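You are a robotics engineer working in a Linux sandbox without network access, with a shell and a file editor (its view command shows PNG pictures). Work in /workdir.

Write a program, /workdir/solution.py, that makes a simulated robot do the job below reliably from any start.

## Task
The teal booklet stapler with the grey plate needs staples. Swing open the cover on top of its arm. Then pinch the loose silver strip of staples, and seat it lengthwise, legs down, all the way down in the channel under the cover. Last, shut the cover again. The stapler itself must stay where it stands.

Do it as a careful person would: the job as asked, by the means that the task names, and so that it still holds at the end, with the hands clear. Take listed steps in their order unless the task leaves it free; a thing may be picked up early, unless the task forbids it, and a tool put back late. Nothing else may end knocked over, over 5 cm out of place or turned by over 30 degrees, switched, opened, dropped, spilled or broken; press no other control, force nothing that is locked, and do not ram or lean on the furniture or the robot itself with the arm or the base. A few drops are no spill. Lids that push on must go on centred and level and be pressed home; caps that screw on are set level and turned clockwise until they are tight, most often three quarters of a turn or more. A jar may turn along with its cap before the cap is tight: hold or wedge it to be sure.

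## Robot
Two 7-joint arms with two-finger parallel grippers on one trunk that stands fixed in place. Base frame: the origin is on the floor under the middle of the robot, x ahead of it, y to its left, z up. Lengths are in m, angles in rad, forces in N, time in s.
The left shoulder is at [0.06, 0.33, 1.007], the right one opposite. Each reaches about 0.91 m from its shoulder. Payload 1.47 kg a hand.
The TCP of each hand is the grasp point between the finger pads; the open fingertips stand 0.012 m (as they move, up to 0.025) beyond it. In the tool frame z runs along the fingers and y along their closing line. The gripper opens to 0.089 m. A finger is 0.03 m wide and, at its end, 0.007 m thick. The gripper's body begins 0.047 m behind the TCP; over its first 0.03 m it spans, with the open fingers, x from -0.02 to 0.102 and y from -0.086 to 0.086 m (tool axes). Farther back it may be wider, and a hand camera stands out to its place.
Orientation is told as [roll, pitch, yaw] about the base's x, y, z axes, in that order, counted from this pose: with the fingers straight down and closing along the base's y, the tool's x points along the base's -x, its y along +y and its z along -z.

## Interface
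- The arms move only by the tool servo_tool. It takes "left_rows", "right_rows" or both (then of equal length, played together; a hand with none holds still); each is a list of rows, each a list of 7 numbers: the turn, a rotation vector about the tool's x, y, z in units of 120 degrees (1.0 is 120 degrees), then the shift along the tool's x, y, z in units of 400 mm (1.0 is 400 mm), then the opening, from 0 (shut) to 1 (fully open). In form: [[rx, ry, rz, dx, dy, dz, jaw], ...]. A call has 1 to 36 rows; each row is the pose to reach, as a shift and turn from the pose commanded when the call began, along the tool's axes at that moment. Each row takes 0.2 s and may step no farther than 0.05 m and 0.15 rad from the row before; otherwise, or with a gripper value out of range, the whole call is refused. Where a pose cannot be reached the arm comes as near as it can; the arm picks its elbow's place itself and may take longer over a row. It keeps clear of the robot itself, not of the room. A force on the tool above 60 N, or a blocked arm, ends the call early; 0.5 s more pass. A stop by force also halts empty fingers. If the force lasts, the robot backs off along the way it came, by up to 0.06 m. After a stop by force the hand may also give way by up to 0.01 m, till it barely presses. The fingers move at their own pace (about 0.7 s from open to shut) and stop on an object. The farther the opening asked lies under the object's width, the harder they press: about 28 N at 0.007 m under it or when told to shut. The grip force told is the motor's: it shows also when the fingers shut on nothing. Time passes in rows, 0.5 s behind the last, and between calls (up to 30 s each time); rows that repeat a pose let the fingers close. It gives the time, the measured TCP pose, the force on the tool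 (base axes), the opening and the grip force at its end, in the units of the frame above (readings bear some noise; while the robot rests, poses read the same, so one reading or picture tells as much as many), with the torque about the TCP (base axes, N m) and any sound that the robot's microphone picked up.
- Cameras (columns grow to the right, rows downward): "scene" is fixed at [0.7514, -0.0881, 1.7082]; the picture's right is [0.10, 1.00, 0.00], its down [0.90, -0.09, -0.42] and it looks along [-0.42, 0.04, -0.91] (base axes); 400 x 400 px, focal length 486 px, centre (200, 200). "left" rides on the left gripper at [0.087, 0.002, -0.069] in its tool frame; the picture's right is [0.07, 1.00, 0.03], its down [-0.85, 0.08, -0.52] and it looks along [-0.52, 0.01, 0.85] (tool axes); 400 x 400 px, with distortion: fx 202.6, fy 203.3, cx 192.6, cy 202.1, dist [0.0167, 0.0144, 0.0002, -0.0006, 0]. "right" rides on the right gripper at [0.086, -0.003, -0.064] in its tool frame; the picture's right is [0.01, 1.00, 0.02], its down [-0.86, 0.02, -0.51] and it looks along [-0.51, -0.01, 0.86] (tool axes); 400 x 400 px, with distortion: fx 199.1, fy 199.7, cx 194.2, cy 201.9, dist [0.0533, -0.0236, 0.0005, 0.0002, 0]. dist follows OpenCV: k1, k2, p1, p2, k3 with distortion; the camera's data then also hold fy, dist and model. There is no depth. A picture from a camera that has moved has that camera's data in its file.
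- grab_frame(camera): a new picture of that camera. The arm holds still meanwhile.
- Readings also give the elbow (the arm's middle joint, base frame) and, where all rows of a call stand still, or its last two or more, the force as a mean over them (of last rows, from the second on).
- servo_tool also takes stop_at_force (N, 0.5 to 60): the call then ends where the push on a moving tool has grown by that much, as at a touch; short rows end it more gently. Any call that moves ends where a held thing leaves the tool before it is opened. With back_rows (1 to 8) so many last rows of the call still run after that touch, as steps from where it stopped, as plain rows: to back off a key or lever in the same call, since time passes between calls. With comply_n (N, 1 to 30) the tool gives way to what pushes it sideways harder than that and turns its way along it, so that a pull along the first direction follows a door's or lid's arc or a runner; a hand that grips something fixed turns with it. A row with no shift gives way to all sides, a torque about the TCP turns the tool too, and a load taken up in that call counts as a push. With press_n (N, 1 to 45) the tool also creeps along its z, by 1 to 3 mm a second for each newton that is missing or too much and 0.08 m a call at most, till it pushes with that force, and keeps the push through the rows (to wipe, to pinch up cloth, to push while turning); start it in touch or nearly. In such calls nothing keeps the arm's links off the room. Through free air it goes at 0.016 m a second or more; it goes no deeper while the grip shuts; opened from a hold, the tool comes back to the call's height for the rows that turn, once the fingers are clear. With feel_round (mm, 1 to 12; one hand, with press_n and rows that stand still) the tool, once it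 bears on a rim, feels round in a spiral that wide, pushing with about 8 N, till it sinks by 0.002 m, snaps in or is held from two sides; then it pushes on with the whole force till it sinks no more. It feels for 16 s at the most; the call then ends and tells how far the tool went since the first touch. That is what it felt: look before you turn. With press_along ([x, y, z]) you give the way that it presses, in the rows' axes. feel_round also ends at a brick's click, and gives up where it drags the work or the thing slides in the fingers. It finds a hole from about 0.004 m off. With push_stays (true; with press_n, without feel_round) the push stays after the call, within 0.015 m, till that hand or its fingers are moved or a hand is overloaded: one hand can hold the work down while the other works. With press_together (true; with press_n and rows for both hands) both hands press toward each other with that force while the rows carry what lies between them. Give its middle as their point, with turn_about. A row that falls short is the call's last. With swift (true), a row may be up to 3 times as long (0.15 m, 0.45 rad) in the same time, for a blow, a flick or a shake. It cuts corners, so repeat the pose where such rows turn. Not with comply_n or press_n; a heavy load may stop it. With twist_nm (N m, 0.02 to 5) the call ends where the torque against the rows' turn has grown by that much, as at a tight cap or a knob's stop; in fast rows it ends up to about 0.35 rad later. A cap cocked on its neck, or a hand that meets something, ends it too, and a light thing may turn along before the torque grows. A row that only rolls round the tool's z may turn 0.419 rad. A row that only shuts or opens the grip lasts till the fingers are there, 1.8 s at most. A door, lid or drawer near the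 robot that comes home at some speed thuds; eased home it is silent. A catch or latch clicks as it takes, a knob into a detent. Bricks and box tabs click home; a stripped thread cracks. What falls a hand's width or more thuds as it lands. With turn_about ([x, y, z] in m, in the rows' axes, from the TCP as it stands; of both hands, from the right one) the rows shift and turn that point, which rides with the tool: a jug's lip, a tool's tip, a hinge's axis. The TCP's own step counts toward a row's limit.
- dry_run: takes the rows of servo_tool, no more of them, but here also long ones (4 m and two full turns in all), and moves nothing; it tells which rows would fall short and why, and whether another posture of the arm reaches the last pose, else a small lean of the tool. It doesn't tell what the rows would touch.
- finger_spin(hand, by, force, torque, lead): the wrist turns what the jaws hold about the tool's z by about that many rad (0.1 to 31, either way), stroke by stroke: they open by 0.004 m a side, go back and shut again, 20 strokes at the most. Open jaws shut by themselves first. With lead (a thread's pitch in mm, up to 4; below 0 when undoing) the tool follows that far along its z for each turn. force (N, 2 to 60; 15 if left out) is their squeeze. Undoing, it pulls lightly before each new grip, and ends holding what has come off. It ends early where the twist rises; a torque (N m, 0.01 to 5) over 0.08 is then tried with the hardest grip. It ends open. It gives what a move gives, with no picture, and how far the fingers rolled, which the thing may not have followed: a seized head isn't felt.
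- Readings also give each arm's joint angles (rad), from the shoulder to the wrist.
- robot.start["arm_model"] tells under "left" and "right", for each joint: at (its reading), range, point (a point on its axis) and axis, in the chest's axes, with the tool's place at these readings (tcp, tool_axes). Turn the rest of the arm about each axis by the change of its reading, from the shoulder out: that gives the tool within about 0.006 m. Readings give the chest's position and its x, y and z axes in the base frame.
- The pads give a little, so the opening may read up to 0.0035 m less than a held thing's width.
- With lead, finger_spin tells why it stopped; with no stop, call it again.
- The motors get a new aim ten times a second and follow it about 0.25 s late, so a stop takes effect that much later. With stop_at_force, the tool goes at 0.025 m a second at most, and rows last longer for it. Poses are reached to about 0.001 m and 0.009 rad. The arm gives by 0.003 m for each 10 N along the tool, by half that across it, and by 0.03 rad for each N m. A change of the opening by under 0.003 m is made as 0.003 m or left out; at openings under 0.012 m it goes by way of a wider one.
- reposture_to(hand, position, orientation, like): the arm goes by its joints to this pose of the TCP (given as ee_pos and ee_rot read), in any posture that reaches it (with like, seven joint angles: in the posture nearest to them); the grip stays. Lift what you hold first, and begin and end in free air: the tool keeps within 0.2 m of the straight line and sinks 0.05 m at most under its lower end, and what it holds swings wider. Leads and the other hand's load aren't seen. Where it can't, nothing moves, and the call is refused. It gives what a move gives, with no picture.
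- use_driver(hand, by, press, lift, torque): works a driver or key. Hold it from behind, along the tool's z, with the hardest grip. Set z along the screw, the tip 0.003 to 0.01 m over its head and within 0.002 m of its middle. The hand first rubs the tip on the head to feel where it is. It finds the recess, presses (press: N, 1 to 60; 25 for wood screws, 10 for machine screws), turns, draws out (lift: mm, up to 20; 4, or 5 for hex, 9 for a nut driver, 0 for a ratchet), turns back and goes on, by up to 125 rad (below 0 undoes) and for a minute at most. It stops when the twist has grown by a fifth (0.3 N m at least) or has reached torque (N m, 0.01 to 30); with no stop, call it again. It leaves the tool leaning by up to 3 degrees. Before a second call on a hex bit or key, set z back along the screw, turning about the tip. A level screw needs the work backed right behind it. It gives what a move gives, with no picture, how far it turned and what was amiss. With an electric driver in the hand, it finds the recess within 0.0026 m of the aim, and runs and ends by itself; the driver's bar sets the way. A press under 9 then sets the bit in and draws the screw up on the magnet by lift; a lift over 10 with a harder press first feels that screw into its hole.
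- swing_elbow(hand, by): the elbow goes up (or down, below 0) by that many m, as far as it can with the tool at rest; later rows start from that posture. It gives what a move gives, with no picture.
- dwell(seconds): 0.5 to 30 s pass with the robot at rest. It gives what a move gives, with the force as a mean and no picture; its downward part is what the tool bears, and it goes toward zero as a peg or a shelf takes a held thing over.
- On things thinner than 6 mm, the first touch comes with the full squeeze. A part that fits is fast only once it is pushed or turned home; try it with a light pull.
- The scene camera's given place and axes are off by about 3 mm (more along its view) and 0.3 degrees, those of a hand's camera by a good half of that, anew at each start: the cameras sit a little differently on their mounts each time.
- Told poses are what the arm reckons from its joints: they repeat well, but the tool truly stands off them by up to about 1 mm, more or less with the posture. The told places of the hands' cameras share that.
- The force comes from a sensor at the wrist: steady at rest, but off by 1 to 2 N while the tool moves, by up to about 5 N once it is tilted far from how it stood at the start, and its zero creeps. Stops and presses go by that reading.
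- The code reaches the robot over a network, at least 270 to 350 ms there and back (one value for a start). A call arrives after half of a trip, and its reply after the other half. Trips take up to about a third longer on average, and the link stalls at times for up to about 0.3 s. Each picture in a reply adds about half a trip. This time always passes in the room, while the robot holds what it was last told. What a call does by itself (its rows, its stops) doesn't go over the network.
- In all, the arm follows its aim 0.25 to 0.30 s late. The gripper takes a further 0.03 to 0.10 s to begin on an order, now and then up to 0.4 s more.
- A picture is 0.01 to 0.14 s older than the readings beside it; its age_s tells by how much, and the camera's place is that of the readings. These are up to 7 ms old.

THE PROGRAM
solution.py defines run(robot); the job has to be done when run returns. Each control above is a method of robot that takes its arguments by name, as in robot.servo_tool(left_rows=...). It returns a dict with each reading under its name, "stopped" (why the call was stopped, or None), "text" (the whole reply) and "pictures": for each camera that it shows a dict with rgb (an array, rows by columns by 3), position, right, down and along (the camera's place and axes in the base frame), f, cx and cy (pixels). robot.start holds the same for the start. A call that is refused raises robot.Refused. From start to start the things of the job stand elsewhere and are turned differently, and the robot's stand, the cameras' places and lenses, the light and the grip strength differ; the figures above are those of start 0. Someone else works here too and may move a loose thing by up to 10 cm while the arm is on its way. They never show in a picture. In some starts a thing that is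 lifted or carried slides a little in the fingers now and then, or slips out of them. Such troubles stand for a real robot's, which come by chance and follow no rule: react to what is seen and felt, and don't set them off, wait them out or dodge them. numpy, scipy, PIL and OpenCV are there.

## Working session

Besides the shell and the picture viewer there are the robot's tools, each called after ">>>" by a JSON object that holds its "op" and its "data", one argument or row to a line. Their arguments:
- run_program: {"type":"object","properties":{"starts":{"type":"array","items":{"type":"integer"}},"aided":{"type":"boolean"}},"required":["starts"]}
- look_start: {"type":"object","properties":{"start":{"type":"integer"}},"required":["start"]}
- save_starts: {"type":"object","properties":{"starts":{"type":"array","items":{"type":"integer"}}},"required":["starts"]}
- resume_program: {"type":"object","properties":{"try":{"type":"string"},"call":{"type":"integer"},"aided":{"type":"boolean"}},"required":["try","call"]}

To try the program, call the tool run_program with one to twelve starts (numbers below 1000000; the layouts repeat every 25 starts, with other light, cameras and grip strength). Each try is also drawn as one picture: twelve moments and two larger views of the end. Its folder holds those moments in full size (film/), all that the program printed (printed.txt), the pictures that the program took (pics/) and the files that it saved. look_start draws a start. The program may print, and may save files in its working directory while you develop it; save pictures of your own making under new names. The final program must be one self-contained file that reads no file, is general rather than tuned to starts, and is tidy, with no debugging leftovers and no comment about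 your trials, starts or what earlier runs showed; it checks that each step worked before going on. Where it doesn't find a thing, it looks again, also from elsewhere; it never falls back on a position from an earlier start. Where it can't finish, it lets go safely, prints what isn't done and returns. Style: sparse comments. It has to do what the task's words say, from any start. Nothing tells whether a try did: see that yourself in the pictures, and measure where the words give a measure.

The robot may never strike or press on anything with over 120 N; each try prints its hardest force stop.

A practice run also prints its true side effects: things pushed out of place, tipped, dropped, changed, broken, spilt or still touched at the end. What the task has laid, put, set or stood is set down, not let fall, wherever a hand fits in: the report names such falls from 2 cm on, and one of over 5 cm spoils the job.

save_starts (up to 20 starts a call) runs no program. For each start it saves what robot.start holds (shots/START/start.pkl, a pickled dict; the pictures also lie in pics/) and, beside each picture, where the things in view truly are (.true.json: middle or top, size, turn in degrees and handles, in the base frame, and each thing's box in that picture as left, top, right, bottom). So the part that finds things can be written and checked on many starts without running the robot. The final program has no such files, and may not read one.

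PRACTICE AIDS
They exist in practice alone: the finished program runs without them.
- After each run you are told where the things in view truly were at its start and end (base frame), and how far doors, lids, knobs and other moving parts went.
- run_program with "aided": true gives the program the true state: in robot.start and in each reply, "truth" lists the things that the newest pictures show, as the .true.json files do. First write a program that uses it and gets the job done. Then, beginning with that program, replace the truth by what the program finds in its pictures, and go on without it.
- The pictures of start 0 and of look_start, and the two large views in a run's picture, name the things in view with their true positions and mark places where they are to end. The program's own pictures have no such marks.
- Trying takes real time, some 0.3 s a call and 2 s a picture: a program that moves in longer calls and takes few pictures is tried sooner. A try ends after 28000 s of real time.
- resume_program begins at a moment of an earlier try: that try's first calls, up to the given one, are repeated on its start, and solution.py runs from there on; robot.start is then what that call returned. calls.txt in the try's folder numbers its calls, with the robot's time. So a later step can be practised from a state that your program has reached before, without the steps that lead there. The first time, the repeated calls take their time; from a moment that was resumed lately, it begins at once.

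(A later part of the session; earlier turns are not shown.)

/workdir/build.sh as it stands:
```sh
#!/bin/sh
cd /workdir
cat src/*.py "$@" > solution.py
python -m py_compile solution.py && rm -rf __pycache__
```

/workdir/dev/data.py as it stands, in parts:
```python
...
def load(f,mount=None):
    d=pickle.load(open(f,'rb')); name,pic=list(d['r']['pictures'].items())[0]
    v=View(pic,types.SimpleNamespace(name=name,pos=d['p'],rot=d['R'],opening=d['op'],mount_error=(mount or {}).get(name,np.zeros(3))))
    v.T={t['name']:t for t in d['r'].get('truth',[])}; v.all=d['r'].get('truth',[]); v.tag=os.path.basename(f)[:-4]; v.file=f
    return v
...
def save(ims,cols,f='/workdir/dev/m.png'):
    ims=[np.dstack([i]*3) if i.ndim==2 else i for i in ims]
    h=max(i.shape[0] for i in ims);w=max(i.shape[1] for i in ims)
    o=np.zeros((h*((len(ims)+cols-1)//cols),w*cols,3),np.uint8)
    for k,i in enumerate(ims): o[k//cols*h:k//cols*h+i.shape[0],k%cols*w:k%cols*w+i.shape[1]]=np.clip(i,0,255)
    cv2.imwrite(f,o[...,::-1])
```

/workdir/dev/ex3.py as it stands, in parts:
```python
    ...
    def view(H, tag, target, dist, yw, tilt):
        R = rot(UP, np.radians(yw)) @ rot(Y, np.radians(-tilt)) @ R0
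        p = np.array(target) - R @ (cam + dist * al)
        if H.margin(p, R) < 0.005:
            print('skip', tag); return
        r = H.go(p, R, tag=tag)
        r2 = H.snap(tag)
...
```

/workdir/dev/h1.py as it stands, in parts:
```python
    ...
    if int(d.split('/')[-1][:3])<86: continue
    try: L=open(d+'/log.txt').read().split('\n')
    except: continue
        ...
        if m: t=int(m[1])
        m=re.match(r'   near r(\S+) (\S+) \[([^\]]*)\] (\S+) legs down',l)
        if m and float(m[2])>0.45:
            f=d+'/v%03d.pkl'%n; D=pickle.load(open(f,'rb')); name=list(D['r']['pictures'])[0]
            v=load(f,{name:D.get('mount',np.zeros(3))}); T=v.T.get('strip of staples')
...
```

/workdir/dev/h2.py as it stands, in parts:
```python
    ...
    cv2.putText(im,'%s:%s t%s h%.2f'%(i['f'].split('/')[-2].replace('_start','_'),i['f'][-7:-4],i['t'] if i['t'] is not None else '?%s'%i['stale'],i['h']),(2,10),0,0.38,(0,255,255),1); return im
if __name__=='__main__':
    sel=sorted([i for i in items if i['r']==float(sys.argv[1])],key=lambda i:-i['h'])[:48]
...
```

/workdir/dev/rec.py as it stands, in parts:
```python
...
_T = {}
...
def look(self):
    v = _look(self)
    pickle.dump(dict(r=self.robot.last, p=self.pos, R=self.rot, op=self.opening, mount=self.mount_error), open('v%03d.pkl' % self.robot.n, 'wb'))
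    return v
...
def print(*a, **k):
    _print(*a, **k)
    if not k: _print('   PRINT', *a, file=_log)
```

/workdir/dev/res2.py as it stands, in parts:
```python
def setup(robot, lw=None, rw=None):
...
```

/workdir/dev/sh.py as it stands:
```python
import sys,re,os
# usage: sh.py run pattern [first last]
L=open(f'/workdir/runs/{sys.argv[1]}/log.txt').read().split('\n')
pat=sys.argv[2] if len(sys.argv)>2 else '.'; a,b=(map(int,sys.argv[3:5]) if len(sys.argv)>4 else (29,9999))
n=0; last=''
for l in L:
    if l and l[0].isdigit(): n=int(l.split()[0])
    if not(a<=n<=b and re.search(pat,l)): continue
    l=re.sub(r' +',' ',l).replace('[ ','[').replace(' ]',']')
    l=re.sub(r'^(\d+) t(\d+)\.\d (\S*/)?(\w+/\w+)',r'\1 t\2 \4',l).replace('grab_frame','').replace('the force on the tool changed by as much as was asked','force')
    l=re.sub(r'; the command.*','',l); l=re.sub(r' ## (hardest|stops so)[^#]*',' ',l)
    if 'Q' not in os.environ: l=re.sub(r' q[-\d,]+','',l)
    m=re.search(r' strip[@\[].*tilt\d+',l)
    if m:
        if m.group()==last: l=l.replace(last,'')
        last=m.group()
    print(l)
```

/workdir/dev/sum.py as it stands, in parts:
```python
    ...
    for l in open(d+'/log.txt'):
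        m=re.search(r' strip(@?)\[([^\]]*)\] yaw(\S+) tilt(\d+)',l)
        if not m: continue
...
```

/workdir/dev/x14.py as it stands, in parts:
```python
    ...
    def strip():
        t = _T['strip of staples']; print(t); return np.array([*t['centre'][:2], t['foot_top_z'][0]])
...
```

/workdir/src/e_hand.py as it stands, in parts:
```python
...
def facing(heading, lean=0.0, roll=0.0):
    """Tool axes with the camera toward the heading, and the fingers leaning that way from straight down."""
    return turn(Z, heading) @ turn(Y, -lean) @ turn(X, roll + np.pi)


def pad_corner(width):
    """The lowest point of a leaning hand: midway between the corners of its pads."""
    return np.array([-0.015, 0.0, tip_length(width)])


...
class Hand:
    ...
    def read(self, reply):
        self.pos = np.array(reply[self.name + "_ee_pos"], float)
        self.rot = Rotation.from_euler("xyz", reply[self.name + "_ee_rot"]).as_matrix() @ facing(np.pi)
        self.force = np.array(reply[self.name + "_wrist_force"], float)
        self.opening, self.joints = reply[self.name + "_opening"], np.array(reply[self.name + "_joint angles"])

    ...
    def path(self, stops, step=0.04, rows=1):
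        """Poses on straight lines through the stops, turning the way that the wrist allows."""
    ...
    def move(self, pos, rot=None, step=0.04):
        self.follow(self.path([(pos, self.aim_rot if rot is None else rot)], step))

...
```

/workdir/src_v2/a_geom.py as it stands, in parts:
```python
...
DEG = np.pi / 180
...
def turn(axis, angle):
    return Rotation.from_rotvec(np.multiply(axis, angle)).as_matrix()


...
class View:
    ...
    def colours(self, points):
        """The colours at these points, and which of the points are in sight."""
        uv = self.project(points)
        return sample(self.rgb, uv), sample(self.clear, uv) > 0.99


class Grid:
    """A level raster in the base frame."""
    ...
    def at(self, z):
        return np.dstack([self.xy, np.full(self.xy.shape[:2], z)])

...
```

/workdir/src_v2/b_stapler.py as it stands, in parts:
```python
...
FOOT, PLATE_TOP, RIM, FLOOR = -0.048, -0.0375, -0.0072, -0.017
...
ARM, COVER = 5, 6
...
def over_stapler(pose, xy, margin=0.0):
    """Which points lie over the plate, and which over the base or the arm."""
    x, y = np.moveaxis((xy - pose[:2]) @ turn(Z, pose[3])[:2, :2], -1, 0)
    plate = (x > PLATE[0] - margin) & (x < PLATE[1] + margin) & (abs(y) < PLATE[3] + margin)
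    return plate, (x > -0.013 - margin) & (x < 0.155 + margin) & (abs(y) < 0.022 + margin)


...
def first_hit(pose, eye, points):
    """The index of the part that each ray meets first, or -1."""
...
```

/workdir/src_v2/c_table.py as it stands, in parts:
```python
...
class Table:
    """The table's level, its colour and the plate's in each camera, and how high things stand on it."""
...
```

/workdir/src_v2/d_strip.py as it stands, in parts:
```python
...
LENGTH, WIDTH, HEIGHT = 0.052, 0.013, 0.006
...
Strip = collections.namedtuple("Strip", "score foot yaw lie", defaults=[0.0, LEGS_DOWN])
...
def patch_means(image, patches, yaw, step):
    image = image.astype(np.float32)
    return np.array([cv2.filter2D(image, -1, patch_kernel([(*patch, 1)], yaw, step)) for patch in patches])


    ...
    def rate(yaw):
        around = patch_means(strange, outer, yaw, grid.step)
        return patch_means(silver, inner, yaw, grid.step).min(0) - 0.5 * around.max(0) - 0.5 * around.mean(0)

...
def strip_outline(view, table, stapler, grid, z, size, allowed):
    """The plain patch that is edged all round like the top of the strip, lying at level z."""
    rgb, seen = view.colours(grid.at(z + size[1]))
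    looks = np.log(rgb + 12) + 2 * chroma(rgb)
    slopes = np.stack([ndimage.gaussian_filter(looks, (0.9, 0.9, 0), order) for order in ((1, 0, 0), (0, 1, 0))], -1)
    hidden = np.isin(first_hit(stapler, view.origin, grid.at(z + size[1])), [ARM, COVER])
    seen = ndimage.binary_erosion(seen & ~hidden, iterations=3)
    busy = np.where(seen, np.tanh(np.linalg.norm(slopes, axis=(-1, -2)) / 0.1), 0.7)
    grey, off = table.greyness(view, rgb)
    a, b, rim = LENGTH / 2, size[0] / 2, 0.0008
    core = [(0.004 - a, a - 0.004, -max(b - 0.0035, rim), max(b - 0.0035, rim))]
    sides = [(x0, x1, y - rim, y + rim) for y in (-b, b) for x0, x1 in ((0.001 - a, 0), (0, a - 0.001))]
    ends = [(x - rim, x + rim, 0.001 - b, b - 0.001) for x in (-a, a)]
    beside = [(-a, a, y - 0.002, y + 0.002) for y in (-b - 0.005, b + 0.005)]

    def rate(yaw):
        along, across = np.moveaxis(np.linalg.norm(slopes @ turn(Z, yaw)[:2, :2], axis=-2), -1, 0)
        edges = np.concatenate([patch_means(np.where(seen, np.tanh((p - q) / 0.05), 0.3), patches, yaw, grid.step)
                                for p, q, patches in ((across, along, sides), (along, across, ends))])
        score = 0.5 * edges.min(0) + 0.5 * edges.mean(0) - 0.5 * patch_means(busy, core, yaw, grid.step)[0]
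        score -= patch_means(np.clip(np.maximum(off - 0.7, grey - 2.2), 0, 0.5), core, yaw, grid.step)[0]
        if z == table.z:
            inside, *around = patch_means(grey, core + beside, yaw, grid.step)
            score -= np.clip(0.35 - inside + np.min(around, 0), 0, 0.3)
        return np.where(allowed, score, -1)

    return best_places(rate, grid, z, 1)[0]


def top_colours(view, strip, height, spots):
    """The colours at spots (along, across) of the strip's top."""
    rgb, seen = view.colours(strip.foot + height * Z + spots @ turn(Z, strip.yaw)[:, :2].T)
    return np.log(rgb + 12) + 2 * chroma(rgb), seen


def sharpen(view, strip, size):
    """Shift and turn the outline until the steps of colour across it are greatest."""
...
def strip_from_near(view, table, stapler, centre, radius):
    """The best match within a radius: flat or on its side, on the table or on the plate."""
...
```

View /workdir/dev/m.png

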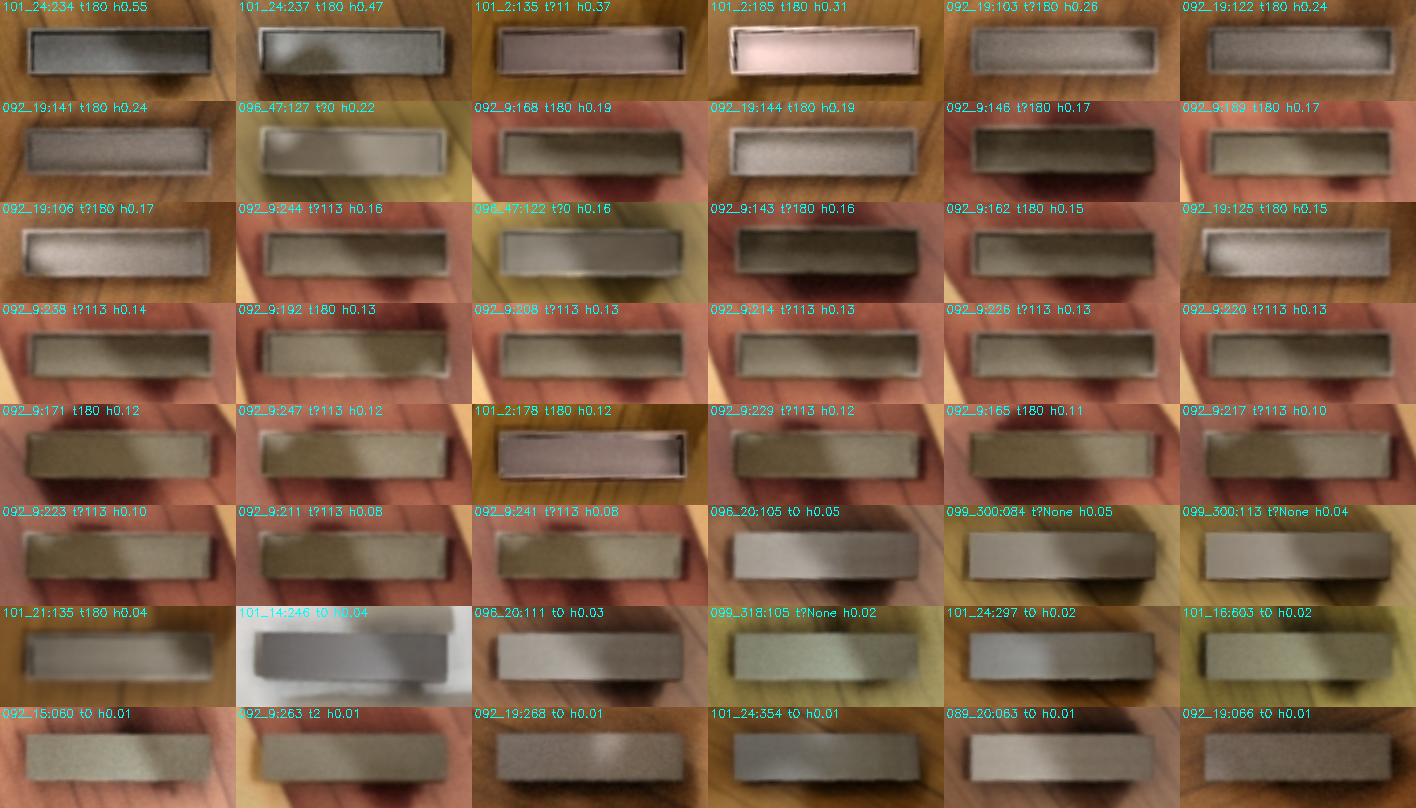

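```bash
cd /workdir/dev; cat > h3.py <<'E'
from data import *
items=pickle.load(open('hollow.pkl','rb'))
def depths(v,s,win):
    out=[]
    inset=np.arange(-0.007,0.0001,0.00025)
    for k,(half,span) in enumerate(((LENGTH/2,0.004),(WIDTH/2,0.02))):
        spots=np.array(list(itertools.product(half+inset,np.linspace(-span,span,15))))[:,::1-2*k]
        for e in (1,-1):
            p=top_colours(v,s,HEIGHT,spots*e)[0].reshape(-1,45).mean(1)
            out.append(np.max(ndimage.grey_closing(np.pad(p,win,constant_values=0),win)[win:-win]-p))
    return np.array(out)
rows=[]
for i in items:
    if i['r']>0.03: continue
    v=load(i['f'],i['mount']); s=Strip(*i['s']); t=i['t'] if i['t'] is not None else (180 if i['h']>0.07 else 0)
    rows.append((t>120,i['r'],i['f'][14:],i['h'],depths(v,s,13),depths(v,s,21)))
for r in (0.02,0.03):
  for k in (4,5):
    for name,fn in dict(mean=np.mean,second=lambda d:np.sort(d)[-2],low3=lambda d:np.sort(d)[:3].mean(),root=lambda d:np.mean(np.sqrt(d))**2).items():
        up=sorted(fn(x[k]) for x in rows if x[0] and x[1]==r); dn=sorted(fn(x[k]) for x in rows if not x[0] and x[1]==r)
        print(r,k,name,np.round(up[:4],3),np.round(dn[-4:],3))
for x in sorted([x for x in rows if x[0]],key=lambda x:x[5].mean())[:8]+sorted([x for x in rows if not x[0]],key=lambda x:-x[5].mean())[:8]: print(x[:3],round(x[3],3),np.round(x[4],3),np.round(x[5],3))
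E
python h3.py
```

```text
0.02 4 mean [0.026 0.042 0.044 0.047] [0.021 0.021 0.025 0.028]
0.02 4 second [0.024 0.028 0.029 0.034] [0.017 0.017 0.021 0.026]
0.02 4 low3 [0.011 0.018 0.018 0.019] [0.009 0.011 0.011 0.016]
0.02 4 root [0.016 0.034 0.035 0.035] [0.014 0.015 0.016 0.017]
0.02 5 mean [0.028 0.053 0.055 0.061] [0.028 0.029 0.029 0.03 ]
0.02 5 second [0.027 0.029 0.03  0.038] [0.021 0.022 0.027 0.039]
0.02 5 low3 [0.012 0.018 0.018 0.021] [0.011 0.011 0.011 0.021]
0.02 5 root [0.017 0.04  0.042 0.042] [0.016 0.018 0.019 0.021]
0.03 4 mean [0.016 0.035 0.036 0.04 ] [0.02  0.021 0.04  0.065]
0.03 4 second [0.    0.001 0.007 0.011] [0.016 0.022 0.045 0.082]
0.03 4 low3 [0.    0.001 0.002 0.004] [0.009 0.01  0.02  0.031]
0.03 4 root [0.008 0.017 0.026 0.033] [0.011 0.011 0.029 0.04 ]
0.03 5 mean [0.016 0.035 0.036 0.056] [0.022 0.026 0.041 0.074]
0.03 5 second [0.    0.001 0.007 0.011] [0.022 0.022 0.045 0.118]
0.03 5 low3 [0.    0.001 0.002 0.004] [0.01  0.011 0.021 0.043]
0.03 5 root [0.008 0.017 0.033 0.034] [0.012 0.014 0.03  0.045]
(True, 0.03, '092_start9/v159.pkl') 0.033 [0.016 0.05  0.    0.   ] [0.016 0.05  0.    0.   ]
(True, 0.02, '101_start21/v135.pkl') 0.04 [0.07  0.006 0.028 0.   ] [0.075 0.006 0.03  0.   ]
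(True, 0.03, '092_start9/v186.pkl') 0.07 [0.038 0.103 0.    0.   ] [0.038 0.103 0.    0.   ]
(True, 0.03, '101_start2/v173.pkl') 0.054 [0.052 0.059 0.02  0.012] [0.052 0.059 0.02  0.012]
(True, 0.02, '092_start9/v241.pkl') 0.076 [0.007 0.114 0.016 0.04 ] [0.007 0.145 0.019 0.04 ]
(True, 0.02, '092_start9/v211.pkl') 0.083 [0.013 0.114 0.024 0.019] [0.013 0.155 0.027 0.026]
(True, 0.03, '092_start19/v138.pkl') 0.027 [0.037 0.016 0.107 0.   ] [0.037 0.017 0.171 0.   ]
(True, 0.02, '092_start9/v165.pkl') 0.109 [0.018 0.177 0.007 0.029] [0.018 0.191 0.007 0.029]
(False, 0.03, '092_start9/v235.pkl') 0.064 [0.009 0.082 0.169 0.   ] [0.009 0.118 0.169 0.   ]
(False, 0.03, '092_start9/v140.pkl') 0.03 [0.014 0.045 0.101 0.001] [0.017 0.045 0.101 0.001]
(False, 0.02, '099_start300/v084.pkl') 0.046 [0.003 0.092 0.002 0.017] [0.003 0.092 0.002 0.022]
(False, 0.02, '096_start20/v105.pkl') 0.048 [0.    0.066 0.011 0.007] [0.    0.097 0.014 0.007]
(False, 0.02, '101_start14/v246.pkl') 0.04 [0.028 0.023 0.026 0.   ] [0.053 0.024 0.039 0.   ]
(False, 0.02, '099_start300/v113.pkl') 0.042 [0.002 0.079 0.004 0.013] [0.002 0.079 0.004 0.027]
(False, 0.03, '101_start14/v148.pkl') 0.046 [0.062 0.    0.015 0.002] [0.08  0.    0.022 0.002]
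(False, 0.03, '092_start9/v205.pkl') 0.044 [0.008 0.075 0.    0.   ] [0.013 0.075 0.    0.   ]
```

```bash
cd /workdir; cat > dev/x22.py <<'E'
def run(robot):
    robot, job = setup(robot); H = job.low; H.width = 0.072
    v = H.look(); t = _T['strip of staples']; foot = np.array([*t['centre'][:2], job.table.z])
    p0, R0 = H.aim, H.aim_rot; hd = np.arctan2(R0[1, 0], R0[0, 0]); lean = np.arccos(-R0[2, 2])
    d = turn(Z, hd)
    for sh in ([-0.07, 0, 0], [-0.07, 0.04, 0], [0, 0.06, 0], [0.06, 0, 0.0]):
        H.move(p0 + d @ sh); H.look()
    for l in (20, 5):
        R = facing(hd, l * DEG); H.move(foot + 0.025 * Z - R @ pad_corner(0.072), R); H.look()
    pickle.dump((foot, t['yaw']), open('strip.pkl', 'wb'))
E
./build.sh dev/rec.py dev/res2.py dev/x22.py
```

```text
(no output)
```

>>> {"op": "resume_program", "data": {
  "try": "101_start21",
  "call": 135,
  "aided": true
}}

```text
start 21: the program ran to its end; ended at 258 s after 15 calls; force stops 0; side effects: none; picture: runs/102_start21/film.png
truly, at the start (base frame, m): stapler cover middle [0.537, -0.201, 0.876], turned to 8.4 degrees (shut 0.0, open 100.0); strip of staples middle [0.706, 0.11, 0.804], turned 176.0 degrees; stapler magazine top [0.55, -0.2, 0.849], turned 97.0 degrees; stapler arm middle [0.55, -0.2, 0.848], turned to -0.0 degrees (shut 0.0, open 11.0); bottle of craft paint middle [0.481, -0.416, 0.85], turned -106.0 degrees; booklet stapler middle [0.581, -0.196, 0.832], turned 97.0 degrees
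truly, at the end (base frame, m): stapler cover middle [0.438, -0.212, 0.923], turned to 97.4 degrees (shut 0.0, open 100.0); strip of staples middle [0.579, -0.082, 0.804], turned 170.0 degrees; stapler magazine top [0.55, -0.199, 0.849], turned 96.0 degrees; stapler arm middle [0.55, -0.199, 0.848], turned to -0.0 degrees (shut 0.0, open 11.0); booklet stapler middle [0.581, -0.196, 0.832], turned 96.0 degrees; pencil middle [0.803, -0.065, 0.805], turned -26.0 degrees; pencil middle [0.853, -0.136, 0.805], turned -4.0 degrees; treat pouch middle [0.808, 0.12, 0.806]; pencil middle [0.89, -0.013, 0.805], turned 5.0 degrees; bottle of craft paint middle [0.481, -0.416, 0.85], turned -106.0 degrees; tag punch middle [0.806, -0.338, 0.826], turned -81.0 degrees; tag punch lever middle [0.843, -0.332, 0.862], turned to -0.0 degrees (shut 0.0, open 22.0); mug middle [0.59, 0.302, 0.849], turned 0.0 degrees; small parcel middle [0.805, 0.249, 0.836], turned -10.0 degrees; treat pouch middle [0.952, 0.107, 0.806]
truly, parts that move: stapler cover turns from 0 (shut) to 100 (open) degrees: 8.4 at the start, 8 to 97.4 on the way, 97.4 at the end; stapler arm turns from 0 (shut) to 11 (open) degrees: -0 at the start, -0 to -0 on the way, -0 at the end; embosser lever turns from 0 (shut) to 20 (open) degrees: -0 at the start, -0 to -0 on the way, -0 at the end; tag punch lever turns from 0 (shut) to 22 (open) degrees: -0 at the start, -0 to -0 on the way, -0 at the end
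```

>>> {"op": "resume_program", "data": {
  "try": "092_start9",
  "call": 165,
  "aided": true
}}

```text
start 9: the program ran to its end; ended at 329 s after 15 calls; force stops 0; side effects: none; picture: runs/103_start9/film.png
truly, at the start (base frame, m): stapler cover middle [0.575, 0.037, 0.868], turned to -0.0 degrees (shut 0.0, open 100.0); strip of staples middle [0.664, 0.309, 0.807], turned -22.0 degrees; stapler magazine top [0.585, 0.035, 0.851], turned 83.0 degrees; bottle of hardener middle [0.525, 0.199, 0.883], turned -50.0 degrees; stapler arm middle [0.585, 0.035, 0.851], turned to -0.0 degrees (shut 0.0, open 11.0)
truly, at the end (base frame, m): stapler cover middle [0.479, 0.05, 0.928], turned to 92.7 degrees (shut 0.0, open 100.0); strip of staples middle [0.677, 0.293, 0.807], turned 39.0 degrees; stapler magazine top [0.585, 0.037, 0.851], turned 83.0 degrees; treat pouch middle [0.776, 0.339, 0.809]; pencil middle [0.841, 0.251, 0.807], turned -1.0 degrees; bottle of hardener middle [0.525, 0.199, 0.883], turned -50.0 degrees; pencil middle [0.863, 0.212, 0.807], turned 5.0 degrees; small parcel middle [0.807, 0.467, 0.837], turned 12.0 degrees; pencil middle [0.858, 0.134, 0.807], turned -15.0 degrees; treat pouch middle [0.921, 0.351, 0.809]; booklet stapler middle [0.615, 0.033, 0.835], turned 83.0 degrees; stapler arm middle [0.585, 0.037, 0.851], turned to -0.0 degrees (shut 0.0, open 11.0)
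truly, parts that move: stapler cover turns from 0 (shut) to 100 (open) degrees: -0 at the start, -0 to 93.2 on the way, 92.7 at the end; stapler arm turns from 0 (shut) to 11 (open) degrees: -0 at the start, -0 to -0 on the way, -0 at the end; embosser lever turns from 0 (shut) to 20 (open) degrees: -0 at the start, -0 to -0 on the way, -0 at the end; postal scale tare button slides from 0 (shut) to 2 (open) mm: -0 at the start, -0 to -0 on the way, -0 at the end; tag punch lever turns from 0 (shut) to 22 (open) degrees: -0 at the start, -0 to -0 on the way, -0 at the end
```

>>> {"op": "resume_program", "data": {
  "try": "099_start300",
  "call": 84,
  "aided": true
}}

```text
start 300: the program ran to its end; ended at 150 s after 15 calls; force stops 0; side effects: none; picture: runs/104_start300/film.png
truly, at the start (base frame, m): stapler cover middle [0.576, -0.078, 0.885], turned to 16.0 degrees (shut 0.0, open 100.0); strip of staples middle [0.545, 0.081, 0.804], turned 35.0 degrees; stapler magazine top [0.594, -0.078, 0.848], turned 91.0 degrees; stapler arm middle [0.594, -0.078, 0.848], turned to -0.0 degrees (shut 0.0, open 11.0); book middle [0.593, -0.373, 0.901], turned -178.0 degrees
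truly, at the end (base frame, m): stapler cover middle [0.481, -0.079, 0.923], turned to 97.6 degrees (shut 0.0, open 100.0); strip of staples middle [0.545, 0.081, 0.804], turned 35.0 degrees; stapler magazine top [0.594, -0.078, 0.848], turned 90.0 degrees; stapler arm middle [0.594, -0.078, 0.848], turned to -0.0 degrees (shut 0.0, open 11.0); booklet stapler middle [0.625, -0.077, 0.832], turned 90.0 degrees; book middle [0.593, -0.373, 0.901], turned -178.0 degrees; pencil middle [0.909, 0.017, 0.804], turned 20.0 degrees
truly, parts that move: stapler cover turns from 0 (shut) to 100 (open) degrees: 16 at the start, 15.4 to 97.6 on the way, 97.6 at the end; stapler arm turns from 0 (shut) to 11 (open) degrees: -0 at the start, -0 to -0 on the way, -0 at the end; embosser lever turns from 0 (shut) to 20 (open) degrees: -0 at the start, -0 to -0 on the way, -0 at the end; tag punch lever turns from 0 (shut) to 22 (open) degrees: -0 at the start, -0 to -0 on the way, -0 at the end
```

```bash
cd /workdir/dev; cat > h4.py <<'E'
from data import *
ims=[]
for d in sys.argv[1:]:
    d='/workdir/runs/'+d; foot,yaw=pickle.load(open(d+'/strip.pkl','rb'))
    for f in sorted(glob.glob(d+'/v*.pkl')):
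        v=load(f); g=np.stack(np.meshgrid(np.arange(-0.035,0.035,0.00035),np.arange(-0.02,0.02,0.00035)),-1)
        ims.append(v.colours(foot+HEIGHT*Z+g@turn(Z,yaw*DEG)[:,:2].T)[0])
save(ims,7)
E
python h4.py 102_start21 103_start9 104_start300
```

```text
(no output)
```

View /workdir/dev/m.png

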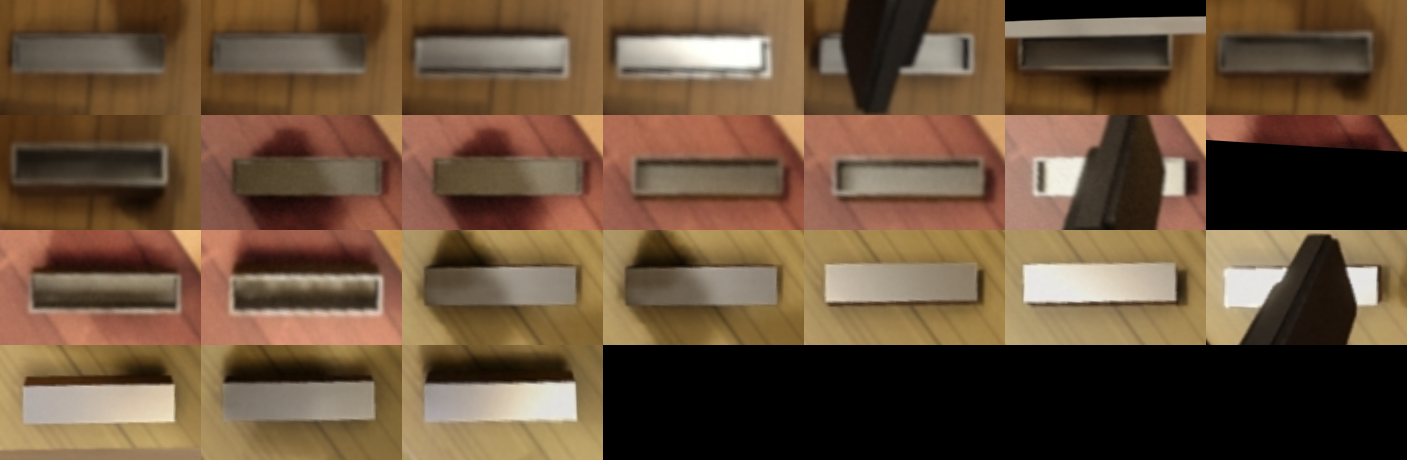

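```bash
cd /workdir/dev; cat > h5.py <<'E'
from data import *
def groove(view, strip, side):
    side=np.array(side); ends=abs(side)@[LENGTH/2,WIDTH/2]; span=abs(side)@[0.004,0.018]
    spots=np.arange(ends-0.007,ends,0.00025)[:,None,None]*side+np.linspace(-span,span,15)[:,None]*side[::-1]
    profile=top_colours(view,strip,HEIGHT,spots)[0].mean((1,2))
    return np.max(np.minimum(np.maximum.accumulate(profile), np.maximum.accumulate(profile[::-1])[::-1])-profile)
for d,src in zip(sys.argv[1::2],sys.argv[2::2]):
    d='/workdir/runs/'+d; foot,yaw=pickle.load(open(d+'/strip.pkl','rb'))
    P=pickle.load(open('/workdir/runs/'+src+'/table.pkl','rb')); tb=Table.__new__(Table); tb.__dict__.update(P['table'])
    for k,f in enumerate(sorted(glob.glob(d+'/v*.pkl'))):
        if k not in (1,2,6,7): continue
        v=load(f); s=strip_from_near(v,tb,P['stapler'],foot,0.02)
        if k==1: s0=s
        s1=sharpen(v,s0,(WIDTH,HEIGHT))
        far=np.sign(turn(Z,s1.yaw)[:,1]@(s1.foot-v.origin))
        print(d[-10:],k,'%.2f'%s.score,s.lie,np.round(1000*(s.foot-s0.foot),1),np.round(1000*(s1.foot-s0.foot),1),np.round([groove(v,s1,e) for e in ((1,0),(-1,0),(0,far),(0,-far))],2))
E
python h5.py 102_start21 101_start21 103_start9 092_start9 104_start300 099_start300
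```

```text
02_start21 1 0.68 legs down [0. 0. 0.] [0. 0. 0.] [0.   0.01 0.   0.04]
02_start21 2 0.56 legs down [0.  0.3 0. ] [-0.2  0.3  0. ] [0.   0.01 0.13 0.  ]
02_start21 6 0.53 legs down [-0.1 -1.1  0. ] [-0.1 -1.1  0. ] [0.06 0.1  0.32 0.  ]
02_start21 7 0.50 legs down [ 0.2 -1.   0. ] [ 0.2 -1.1  0. ] [0.12 0.01 0.36 0.  ]
103_start9 1 0.75 legs down [0. 0. 0.] [0. 0. 0.] [0.01 0.16 0.04 0.01]
103_start9 2 0.70 legs down [-0.8  0.9  0. ] [-0.9  0.8  0. ] [0.04 0.32 0.47 0.  ]
103_start9 6 0.48 legs down [ 0.9 -0.9  0. ] [ 1.  -0.8  0. ] [0.1  0.14 0.76 0.  ]
103_start9 7 0.45 legs down [ 1.4 -1.   0. ] [ 1.3 -1.   0. ] [0.05 0.08 0.63 0.  ]
4_start300 1 0.69 legs down [0. 0. 0.] [0. 0. 0.] [0.01 0.   0.   0.02]
4_start300 2 0.85 legs down [ 0.1 -0.6  0. ] [ 0.1 -0.6  0. ] [0.02 0.   0.   0.  ]
4_start300 6 0.78 legs down [ 0.4 -0.3  0. ] [ 0.4 -0.3  0. ] [0.   0.03 0.   0.01]
4_start300 7 0.77 legs down [ 0.4 -0.5  0. ] [ 0.4 -0.5  0. ] [0.   0.   0.   0.01]
```

```bash
cd /workdir; for r in 3 14 16 23; do echo == $r; python dev/sh.py 101_start$r 'near|PRINT|slide_out/(grip|touch)|lay_in/grip' 90 330 | cut -c1-130 | head -22; done
```

```text
== 3
95 t145 lay_in/grip l1 p[513.1 77.2 909.9] f[0.2 0. 0.1] op0.0640 cov98 strip[447 50 808] yaw18 tilt180
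96 t146 lay_in/grip l1 p[513.1 77.2 909.9] f[0.2 0. 0.1] op0.0473 cov98
 PRINT drop at 96 60 -8
 PRINT The strip slipped from the fingers.
 near r0.13 0.68 [452.3 51.1 805.9] 18 legs down
 PRINT Could not seat the strip: the strip is out of reach.
 near r0.03 0.54 [448.9 51.8 807.2] 17 legs down
 near r0.13 0.76 [448. 48.9 807.2] 18 legs down
 PRINT Could not seat the strip: the strip is out of reach.
 near r0.03 0.57 [448.3 50.9 806.] 18 legs down
 PRINT Could not seat the strip: the strip is out of reach.
 near r0.03 0.58 [448.7 50.9 806.2] 17 legs down
 PRINT Could not seat the strip: the strip is out of reach.
 near r0.03 0.51 [449. 52. 806.9] 17 legs down
 near r0.13 0.72 [448.3 48.4 806.9] 18 legs down
 PRINT Could not seat the strip: the strip is out of reach.
== 14
103 t164 lay_in/grip l1 p[677.1 58.1 905.1] f[-0.8 -0.4 -0.3] op0.0639 cov96 strip[682 55 814] yaw-171 tilt0
104 t166 lay_in/grip l1 p[677.1 58.1 905.1] f[-0.8 -0.5 -0.2] op0.0473 cov96
 PRINT drop at 157 40 -4
 PRINT The strip slipped from the fingers.
 near r0.13 0.31 [682.2 56. 810.9] 9 legs down
 near r0.03 0.46 [684. 55. 810.9] 8 legs down
 PRINT Could not seat the strip: the strip was not found.
 near r0.03 0.03 [824.9 141.6 800.2] 172 on its side
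 near r0.13 0.30 [688.8 515.8 800.2] 78 on its side
 near r0.13 0.42 [683.8 55.6 810.7] 10 legs down
 near r0.03 0.57 [682.4 54.7 810.7] 8 legs down
 near r0.02 0.48 [682.2 54.9 810.7] 8 legs down
260 t440 lay_in/grip l1 p[620. 16.7 877.8] f[-1. -0.1 0.1] op0.0639 cov96 strip@[97 1 -14] yaw-177 tilt11
 PRINT The stapler is loaded and shut.
== 16
95 t160 lay_in/grip l1 p[601.5 38.1 903.6] f[0.1 0.2 0.3] op0.0640 cov98 strip[604 43 814] yaw20 tilt0
96 t161 lay_in/grip l1 p[601.5 38.1 903.6] f[0.1 0.2 0.4] op0.0473 cov98
 PRINT drop at 161 48 13
 PRINT The strip slipped from the fingers.
 near r0.13 0.37 [604.3 42.8 809.3] 25 legs down
 near r0.03 0.24 [604.8 42.1 809.3] 20 legs down
 PRINT Could not seat the strip: the strip was not found.
 near r0.03 0.02 [750.9 10.6 797.5] 41 on its side
 near r0.03 0.00 [861.9 95.5 797.5] 107 legs down
 near r0.03 0.01 [797.1 33.3 797.5] 9 on its side
 near r0.03 0.17 [757.1 -179.3 797.5] 117 legs down
 near r0.13 0.17 [679.9 -96.6 797.5] 17 on its side
 near r0.13 0.49 [603.5 43.5 808.] 17 legs down
 near r0.03 0.24 [604.4 42. 808.] 20 legs down
 near r0.13 0.36 [549.9 -69.8 808.] 94 legs down
 near r0.03 0.26 [550.1 -74.5 808.] 93 legs down
 PRINT Could not seat the strip: the strip was not found.
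 near r0.03 -0.08 [751.5 10.1 798.7] 42 on its side
 near r0.03 0.10 [815. 48. 798.7] 65 legs down
 near r0.13 0.29 [786.3 367.1 798.7] 5 legs down
 near r0.13 0.51 [603. 43.8 809.2] 20 legs down
 near r0.03 0.47 [607. 42.4 809.2] 21 legs down
== 23
 near r0.02 0.82 [528.7 92.1 794.6] 71 legs down
105 t170 lay_in/grip r1 p[564.5 -174.4 897.4] f[0.9 0.5 -0.7] op0.0640 cov98 strip[576 -163 812] yaw154 tilt9
106 t171 lay_in/grip r1 p[564.5 -174.4 897.4] f[0.7 0.4 -0.7] op0.0472 cov98
 PRINT drop at 126 -48 -13
 PRINT The strip slipped from the fingers.
 near r0.13 0.56 [575.8 -162.8 805.1] 153 legs down
 PRINT Could not seat the strip: the strip is out of reach.
 near r0.03 0.18 [562.3 -176.6 805.2] 81 on its side
 near r0.13 0.39 [577.3 -162.3 805.2] 156 legs down
 near r0.03 0.32 [576.5 -164.1 805.2] 158 legs down
 near r0.13 0.18 [771.3 132.6 794.7] 84 legs down
 near r0.13 0.39 [575.6 -162.2 805.2] 155 legs down
 near r0.03 0.44 [577.3 -162. 805.2] 150 legs down
 near r0.13 0.34 [559.1 -63.9 805.2] 81 legs down
 near r0.03 0.36 [560.2 -68.7 805.2] 81 legs down
 PRINT Could not seat the strip: the strip was not found.
 near r0.13 0.20 [773.6 154.6 794.4] 84 legs down
 near r0.13 0.40 [559.2 -66.7 804.9] 81 legs down
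 near r0.03 0.43 [558.4 -61.7 804.9] 80 legs down
 near r0.13 0.32 [560.1 -63.6 804.9] 81 legs down
 near r0.03 0.42 [561.5 -62. 804.9] 80 legs down
 PRINT Could not seat the strip: the strip was not found.
```

```bash
cd /workdir/dev; cat > p1.py <<'E'
from data import *
import re
def gather(pat):
  items=[]
  for d in sorted(sum((glob.glob('/workdir/runs/'+p) for p in pat),[])):
    if not os.path.exists(d+'/table.pkl'): continue
    L=open(d+'/log.txt').read().split('\n'); P=pickle.load(open(d+'/table.pkl','rb')); tb=Table.__new__(Table); tb.__dict__.update(P['table'])
    n=0;t=None;pose=None
    for k,l in enumerate(L):
        if l[:1].isdigit(): n=int(l.split()[0])
        m=re.search(r'strip(@?)\[([^\]]*)\] yaw(\S+) tilt(\d+)',l)
        if m: t=(np.array(m[2].split(),float)/1000,float(m[3]),int(m[4]))
        m=re.match(r'   fit \[([^\]]*)\]',l)
        if m: pose=np.array(m[1].split(),float)/[1e3,1e3,1e3,57.3,57.3]
        if l.startswith('   afar'): z=pose[2]+FOOT
        m=re.match(r'   near r(\S+) (\S+) \[([^\]]*)\]',l)
        if m:
            f=d+'/v%03d.pkl'%n; D=pickle.load(open(f,'rb')); name=list(D['r']['pictures'])[0]
            tb=copy.copy(tb); tb.z=z
            items.append(dict(f=f,r=float(m[1]),score=float(m[2]),c=np.array(m[3].split(),float)/1000,t=t,pose=pose,tb=tb,mount={name:D['mount']}))
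  return items
if __name__=='__main__':
    ims=[]
    for i in gather(['101_*']):
        if over_stapler(i['pose'],i['t'][0][:2],0.01)[0] and over_stapler(i['pose'],i['c'][:2],0.03)[0]:
            v=load(i['f'],i['mount']); g=Grid((0.06,-0.11),(0.26,0.11),0.0013)
            im=v.colours(i['pose'][:3]+g.at(PLATE_TOP+HEIGHT)@turn(Z,i['pose'][3]).T)[0][::-1,::-1].copy()
            cv2.putText(im,'%s:%s %.2f e%d'%(i['f'].split('/')[-2][9:],i['f'][-7:-4],i['score'],1000*np.linalg.norm((i['c']-i['t'][0])[:2])),(2,10),0,0.38,(0,0,255),1); ims.append(im)
    print(len(ims)); save(ims[:54],9)
E
python p1.py
```

```text
50
```

View /workdir/dev/m.png

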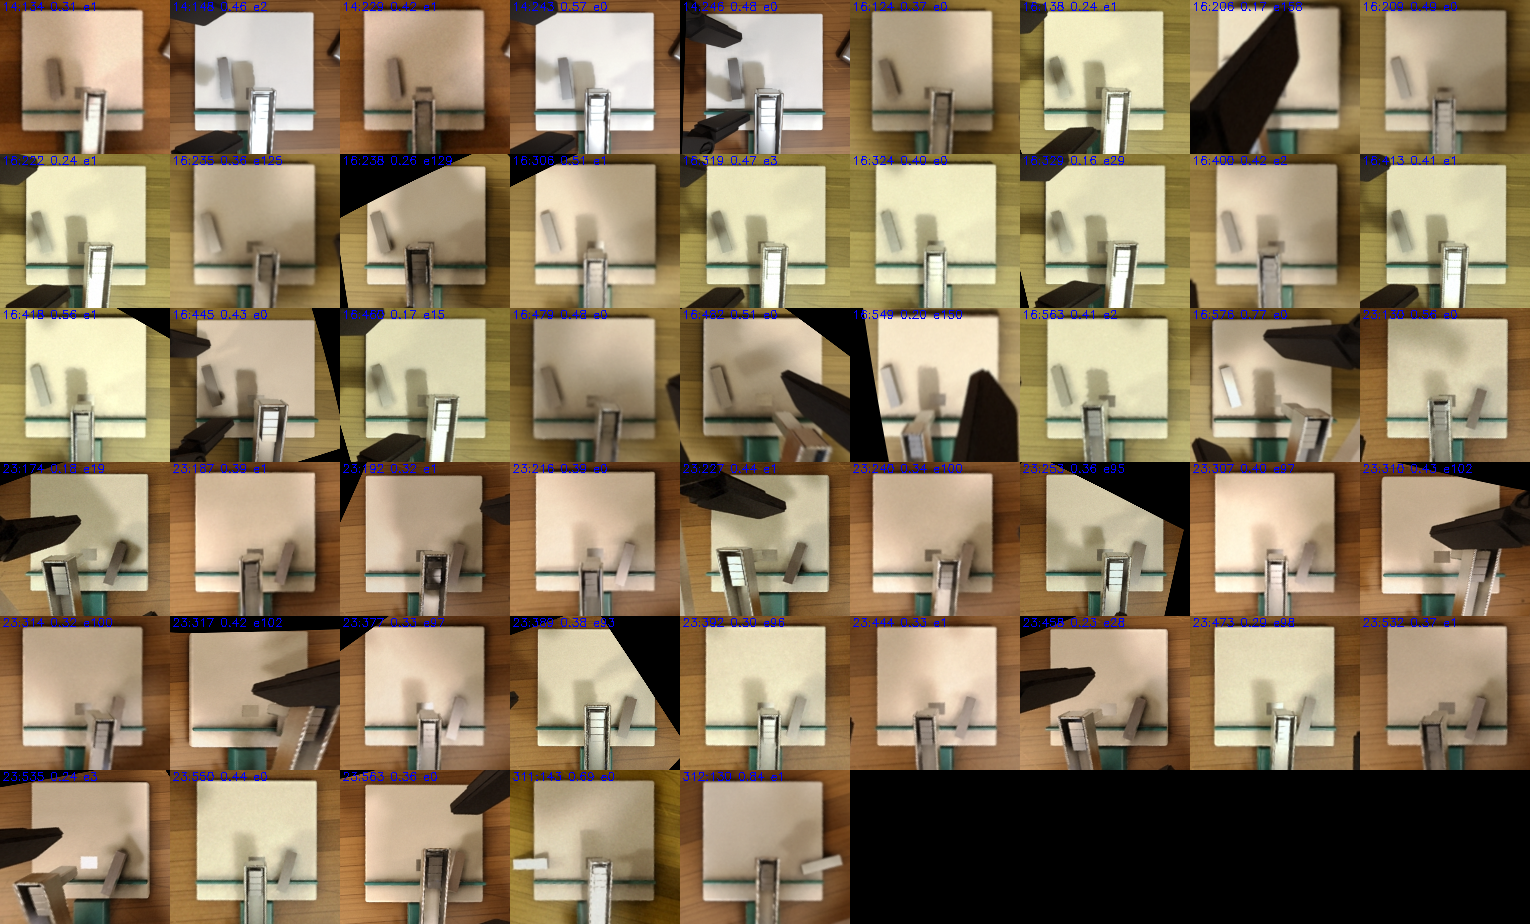

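```bash
cd /workdir/dev; cat > p2.py <<'E'
from p1 import *
import data
from multiprocessing import Pool
src=open('/workdir/src/d_strip.py').read()
items=[i for i in gather(['101_*']) if over_stapler(i['pose'],i['c'][:2],0.08)[0]]
def one(a):
    k,code=a; exec(code,data.__dict__); i=items[k]; v=load(i['f'],i['mount']); pose=i['pose']; tb=i['tb']
    c=pose[:3]+turn(Z,pose[3])@[0.167,0,0]; g=Grid(c[:2]-0.14,c[:2]+0.14,0.001); plate,base=over_stapler(pose,g.xy)
    d=np.linalg.norm(g.xy-i['t'][0][:2],axis=-1); out=[]
    for al in (plate&~base&(d<0.005),plate&~base&(d>0.012)):
        out.append(max(data.strip_outline(v,tb,pose,g,tb.z+PLATE_TOP-FOOT,s,al).score for s in ((WIDTH,HEIGHT),(HEIGHT,WIDTH))) if al.any() else np.nan)
    return out
def test(name,subs):
    code=src
    for a,b in subs: assert a in code,a; code=code.replace(a,b)
    with Pool(4) as p: r=np.array(p.map(one,[(k,code) for k in range(len(items))]))
    t=r[~np.isnan(r[:,0]),0]; print(name,len(t),len(r),'true',np.round(np.percentile(t,[10,25,50,75]),2),'ok %.2f'%np.mean(t>0.55),'false',np.round(np.sort(r[:,1])[[len(r)//2,-8,-3,-2,-1]],2),flush=True)
cv2.setNumThreads(0)
G=lambda g:("(p - q) / 0.05","(p - q) / %g"%g)
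H=("[ARM, COVER]","[1, ARM, COVER]")
B=lambda w:("        return np.where(allowed","        else:\n            lum=looks.mean(-1); ref=np.median(lum[over_stapler(stapler,grid.xy)[0]&seen]); score -= %g*np.clip(1-abs(patch_means(lum,core,yaw,grid.step)[0]-ref)/0.15,0,1)\n        return np.where(allowed"%w)
E_=("hidden = np.isin(first_hit(stapler, view.origin, grid.at(z + size[1])), [ARM, COVER])","part = first_hit(stapler, view.origin, grid.at(z + size[1])); hidden = np.isin(part,[ARM,COVER]) | ((ndimage.morphological_gradient(part,2)>0)&(z>table.z))")
if __name__=='__main__':
    test('base',[]); test('g.02',[G(.02)]); test('g.02 guide',[G(.02),H]); test('g.015 edges',[G(.015),E_]); test('g.02 bright',[G(.02),B(.2)])
E
nproc; time python p2.py
```

```text
2
base 58 88 true [-0.05  0.18  0.32  0.43] ok 0.09 false [0.29 0.41 0.43 0.43 0.43]
Still running in the background as job /tmp/bash_jobs.1000/d89d05763df9 (pid 13883).
```

```bash
cat /tmp/bash_jobs.1000/d89d05763df9/stdout; ps aux --sort=-%cpu | head -6 | cut -c1-150; sleep 560; cat /tmp/bash_jobs.1000/d89d05763df9/stdout
```

```text
2
base 58 88 true [-0.05  0.18  0.32  0.43] ok 0.09 false [0.29 0.41 0.43 0.43 0.43]
USER       PID %CPU %MEM    VSZ   RSS TTY      STAT START   TIME COMMAND
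2
base 58 88 true [-0.05  0.18  0.32  0.43] ok 0.09 false [0.29 0.41 0.43 0.43 0.43]
g.02 58 88 true [-0.03  0.23  0.45  0.61] ok 0.38 false [0.45 0.64 0.65 0.67 0.69]
g.02 guide 58 88 true [-0.02  0.21  0.41  0.57] ok 0.31 false [0.42 0.64 0.65 0.67 0.69]
```

```bash
kill -- -$(cat /tmp/bash_jobs.1000/d89d05763df9/pid); cd /workdir/dev; cat > p2.py <<'E'
import os; os.environ['OMP_NUM_THREADS']=os.environ['OPENBLAS_NUM_THREADS']='1'
from p1 import *
import data
from multiprocessing import Pool
items=[i for i in gather(['101_*']) if over_stapler(i['pose'],i['c'][:2],0.08)[0]]
def one(k):
    i=items[k]; v=load(i['f'],i['mount']); pose=i['pose']; tb=i['tb']
    c=pose[:3]+turn(Z,pose[3])@[0.167,0,0]; g=Grid(c[:2]-0.115,c[:2]+0.115,0.001); plate,base=over_stapler(pose,g.xy)
    data.best_places=lambda rate,*a:[np.array([rate(y) for y in np.arange(0,180,4)*DEG],np.float16)]
    S=np.max([data.strip_outline(v,tb,pose,g,tb.z+PLATE_TOP-FOOT,s,plate&~base) for s in ((WIDTH,HEIGHT),(HEIGHT,WIDTH))],0)
    d=np.linalg.norm(g.xy-i['t'][0][:2],axis=-1); loc=(g.xy-pose[:2])@turn(Z,pose[3])[:2,:2]
    true=S[:,d<0.005].max() if (d<0.005).any() else -1
    S[:,d<0.025]=-1
    S[(abs(np.cos(np.arange(0,180,4)*DEG-pose[3]))<0.25)[:,None,None]&(loc[...,0]<0.125)]=-1
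    j=np.unravel_index(S.argmax(),S.shape)
    return i['f'][23:],float(true),float(S[j]),np.round(1000*loc[j[1:]]),round(j[0]*4-pose[3]/DEG),i['r']
cv2.setNumThreads(0)
if __name__=='__main__':
    with Pool(2) as p: r=p.map(one,range(len(items)))
    print('true',np.round(sorted(x[1] for x in r if x[1]>-1),2))
    for x in sorted(r,key=lambda x:-x[2])[:12]: print(x)
E
time python p2.py
```

```text
true [-0.2  -0.19 -0.05 -0.05 -0.05 -0.05 -0.05 -0.01  0.    0.03  0.06  0.09  0.09  0.16  0.17  0.2   0.22  0.23  0.24  0.25  0.26  0.28  0.28  0.3   0.3   0.3   0.31  0.31  0.32  0.33  0.33  0.36  0.37
  0.37  0.38  0.4   0.4   0.4   0.41  0.41  0.41  0.41  0.41  0.44  0.44  0.47  0.49  0.5   0.51  0.52  0.52  0.54  0.54  0.59  0.6   0.71  0.78  0.85]
('14/v243.pkl', 0.6015625, 0.344970703125, array([247.,  17.]), 94, 0.03)
('14/v246.pkl', 0.5078125, 0.31005859375, array([125.,  51.]), 86, 0.02)
('23/v216.pkl', 0.369873046875, 0.264892578125, array([125.,  47.]), 89, 0.13)
('23/v563.pkl', 0.35986328125, 0.26220703125, array([ 94., -50.]), 105, 0.03)
('14/v148.pkl', 0.486328125, 0.258056640625, array([247.,  14.]), 94, 0.03)
('23/v535.pkl', 0.2437744140625, 0.2568359375, array([107., -61.]), 117, 0.03)
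('16/v222.pkl', 0.253662109375, 0.252197265625, array([125.,  50.]), 92, 0.03)
('16/v324.pkl', 0.40771484375, 0.251953125, array([126.,  50.]), 92, 0.13)
('16/v319.pkl', 0.4111328125, 0.24755859375, array([126.,  49.]), 92, 0.03)
('23/v307.pkl', 0.2998046875, 0.247314453125, array([103., -52.]), 73, 0.13)
('16/v124.pkl', 0.377685546875, 0.2454833984375, array([ 97., -48.]), 105, 0.13)
('16/v413.pkl', 0.410400390625, 0.2437744140625, array([126.,  50.]), 92, 0.03)
real	1m45.128s
user	3m26.802s
sys	0m0.626s
```

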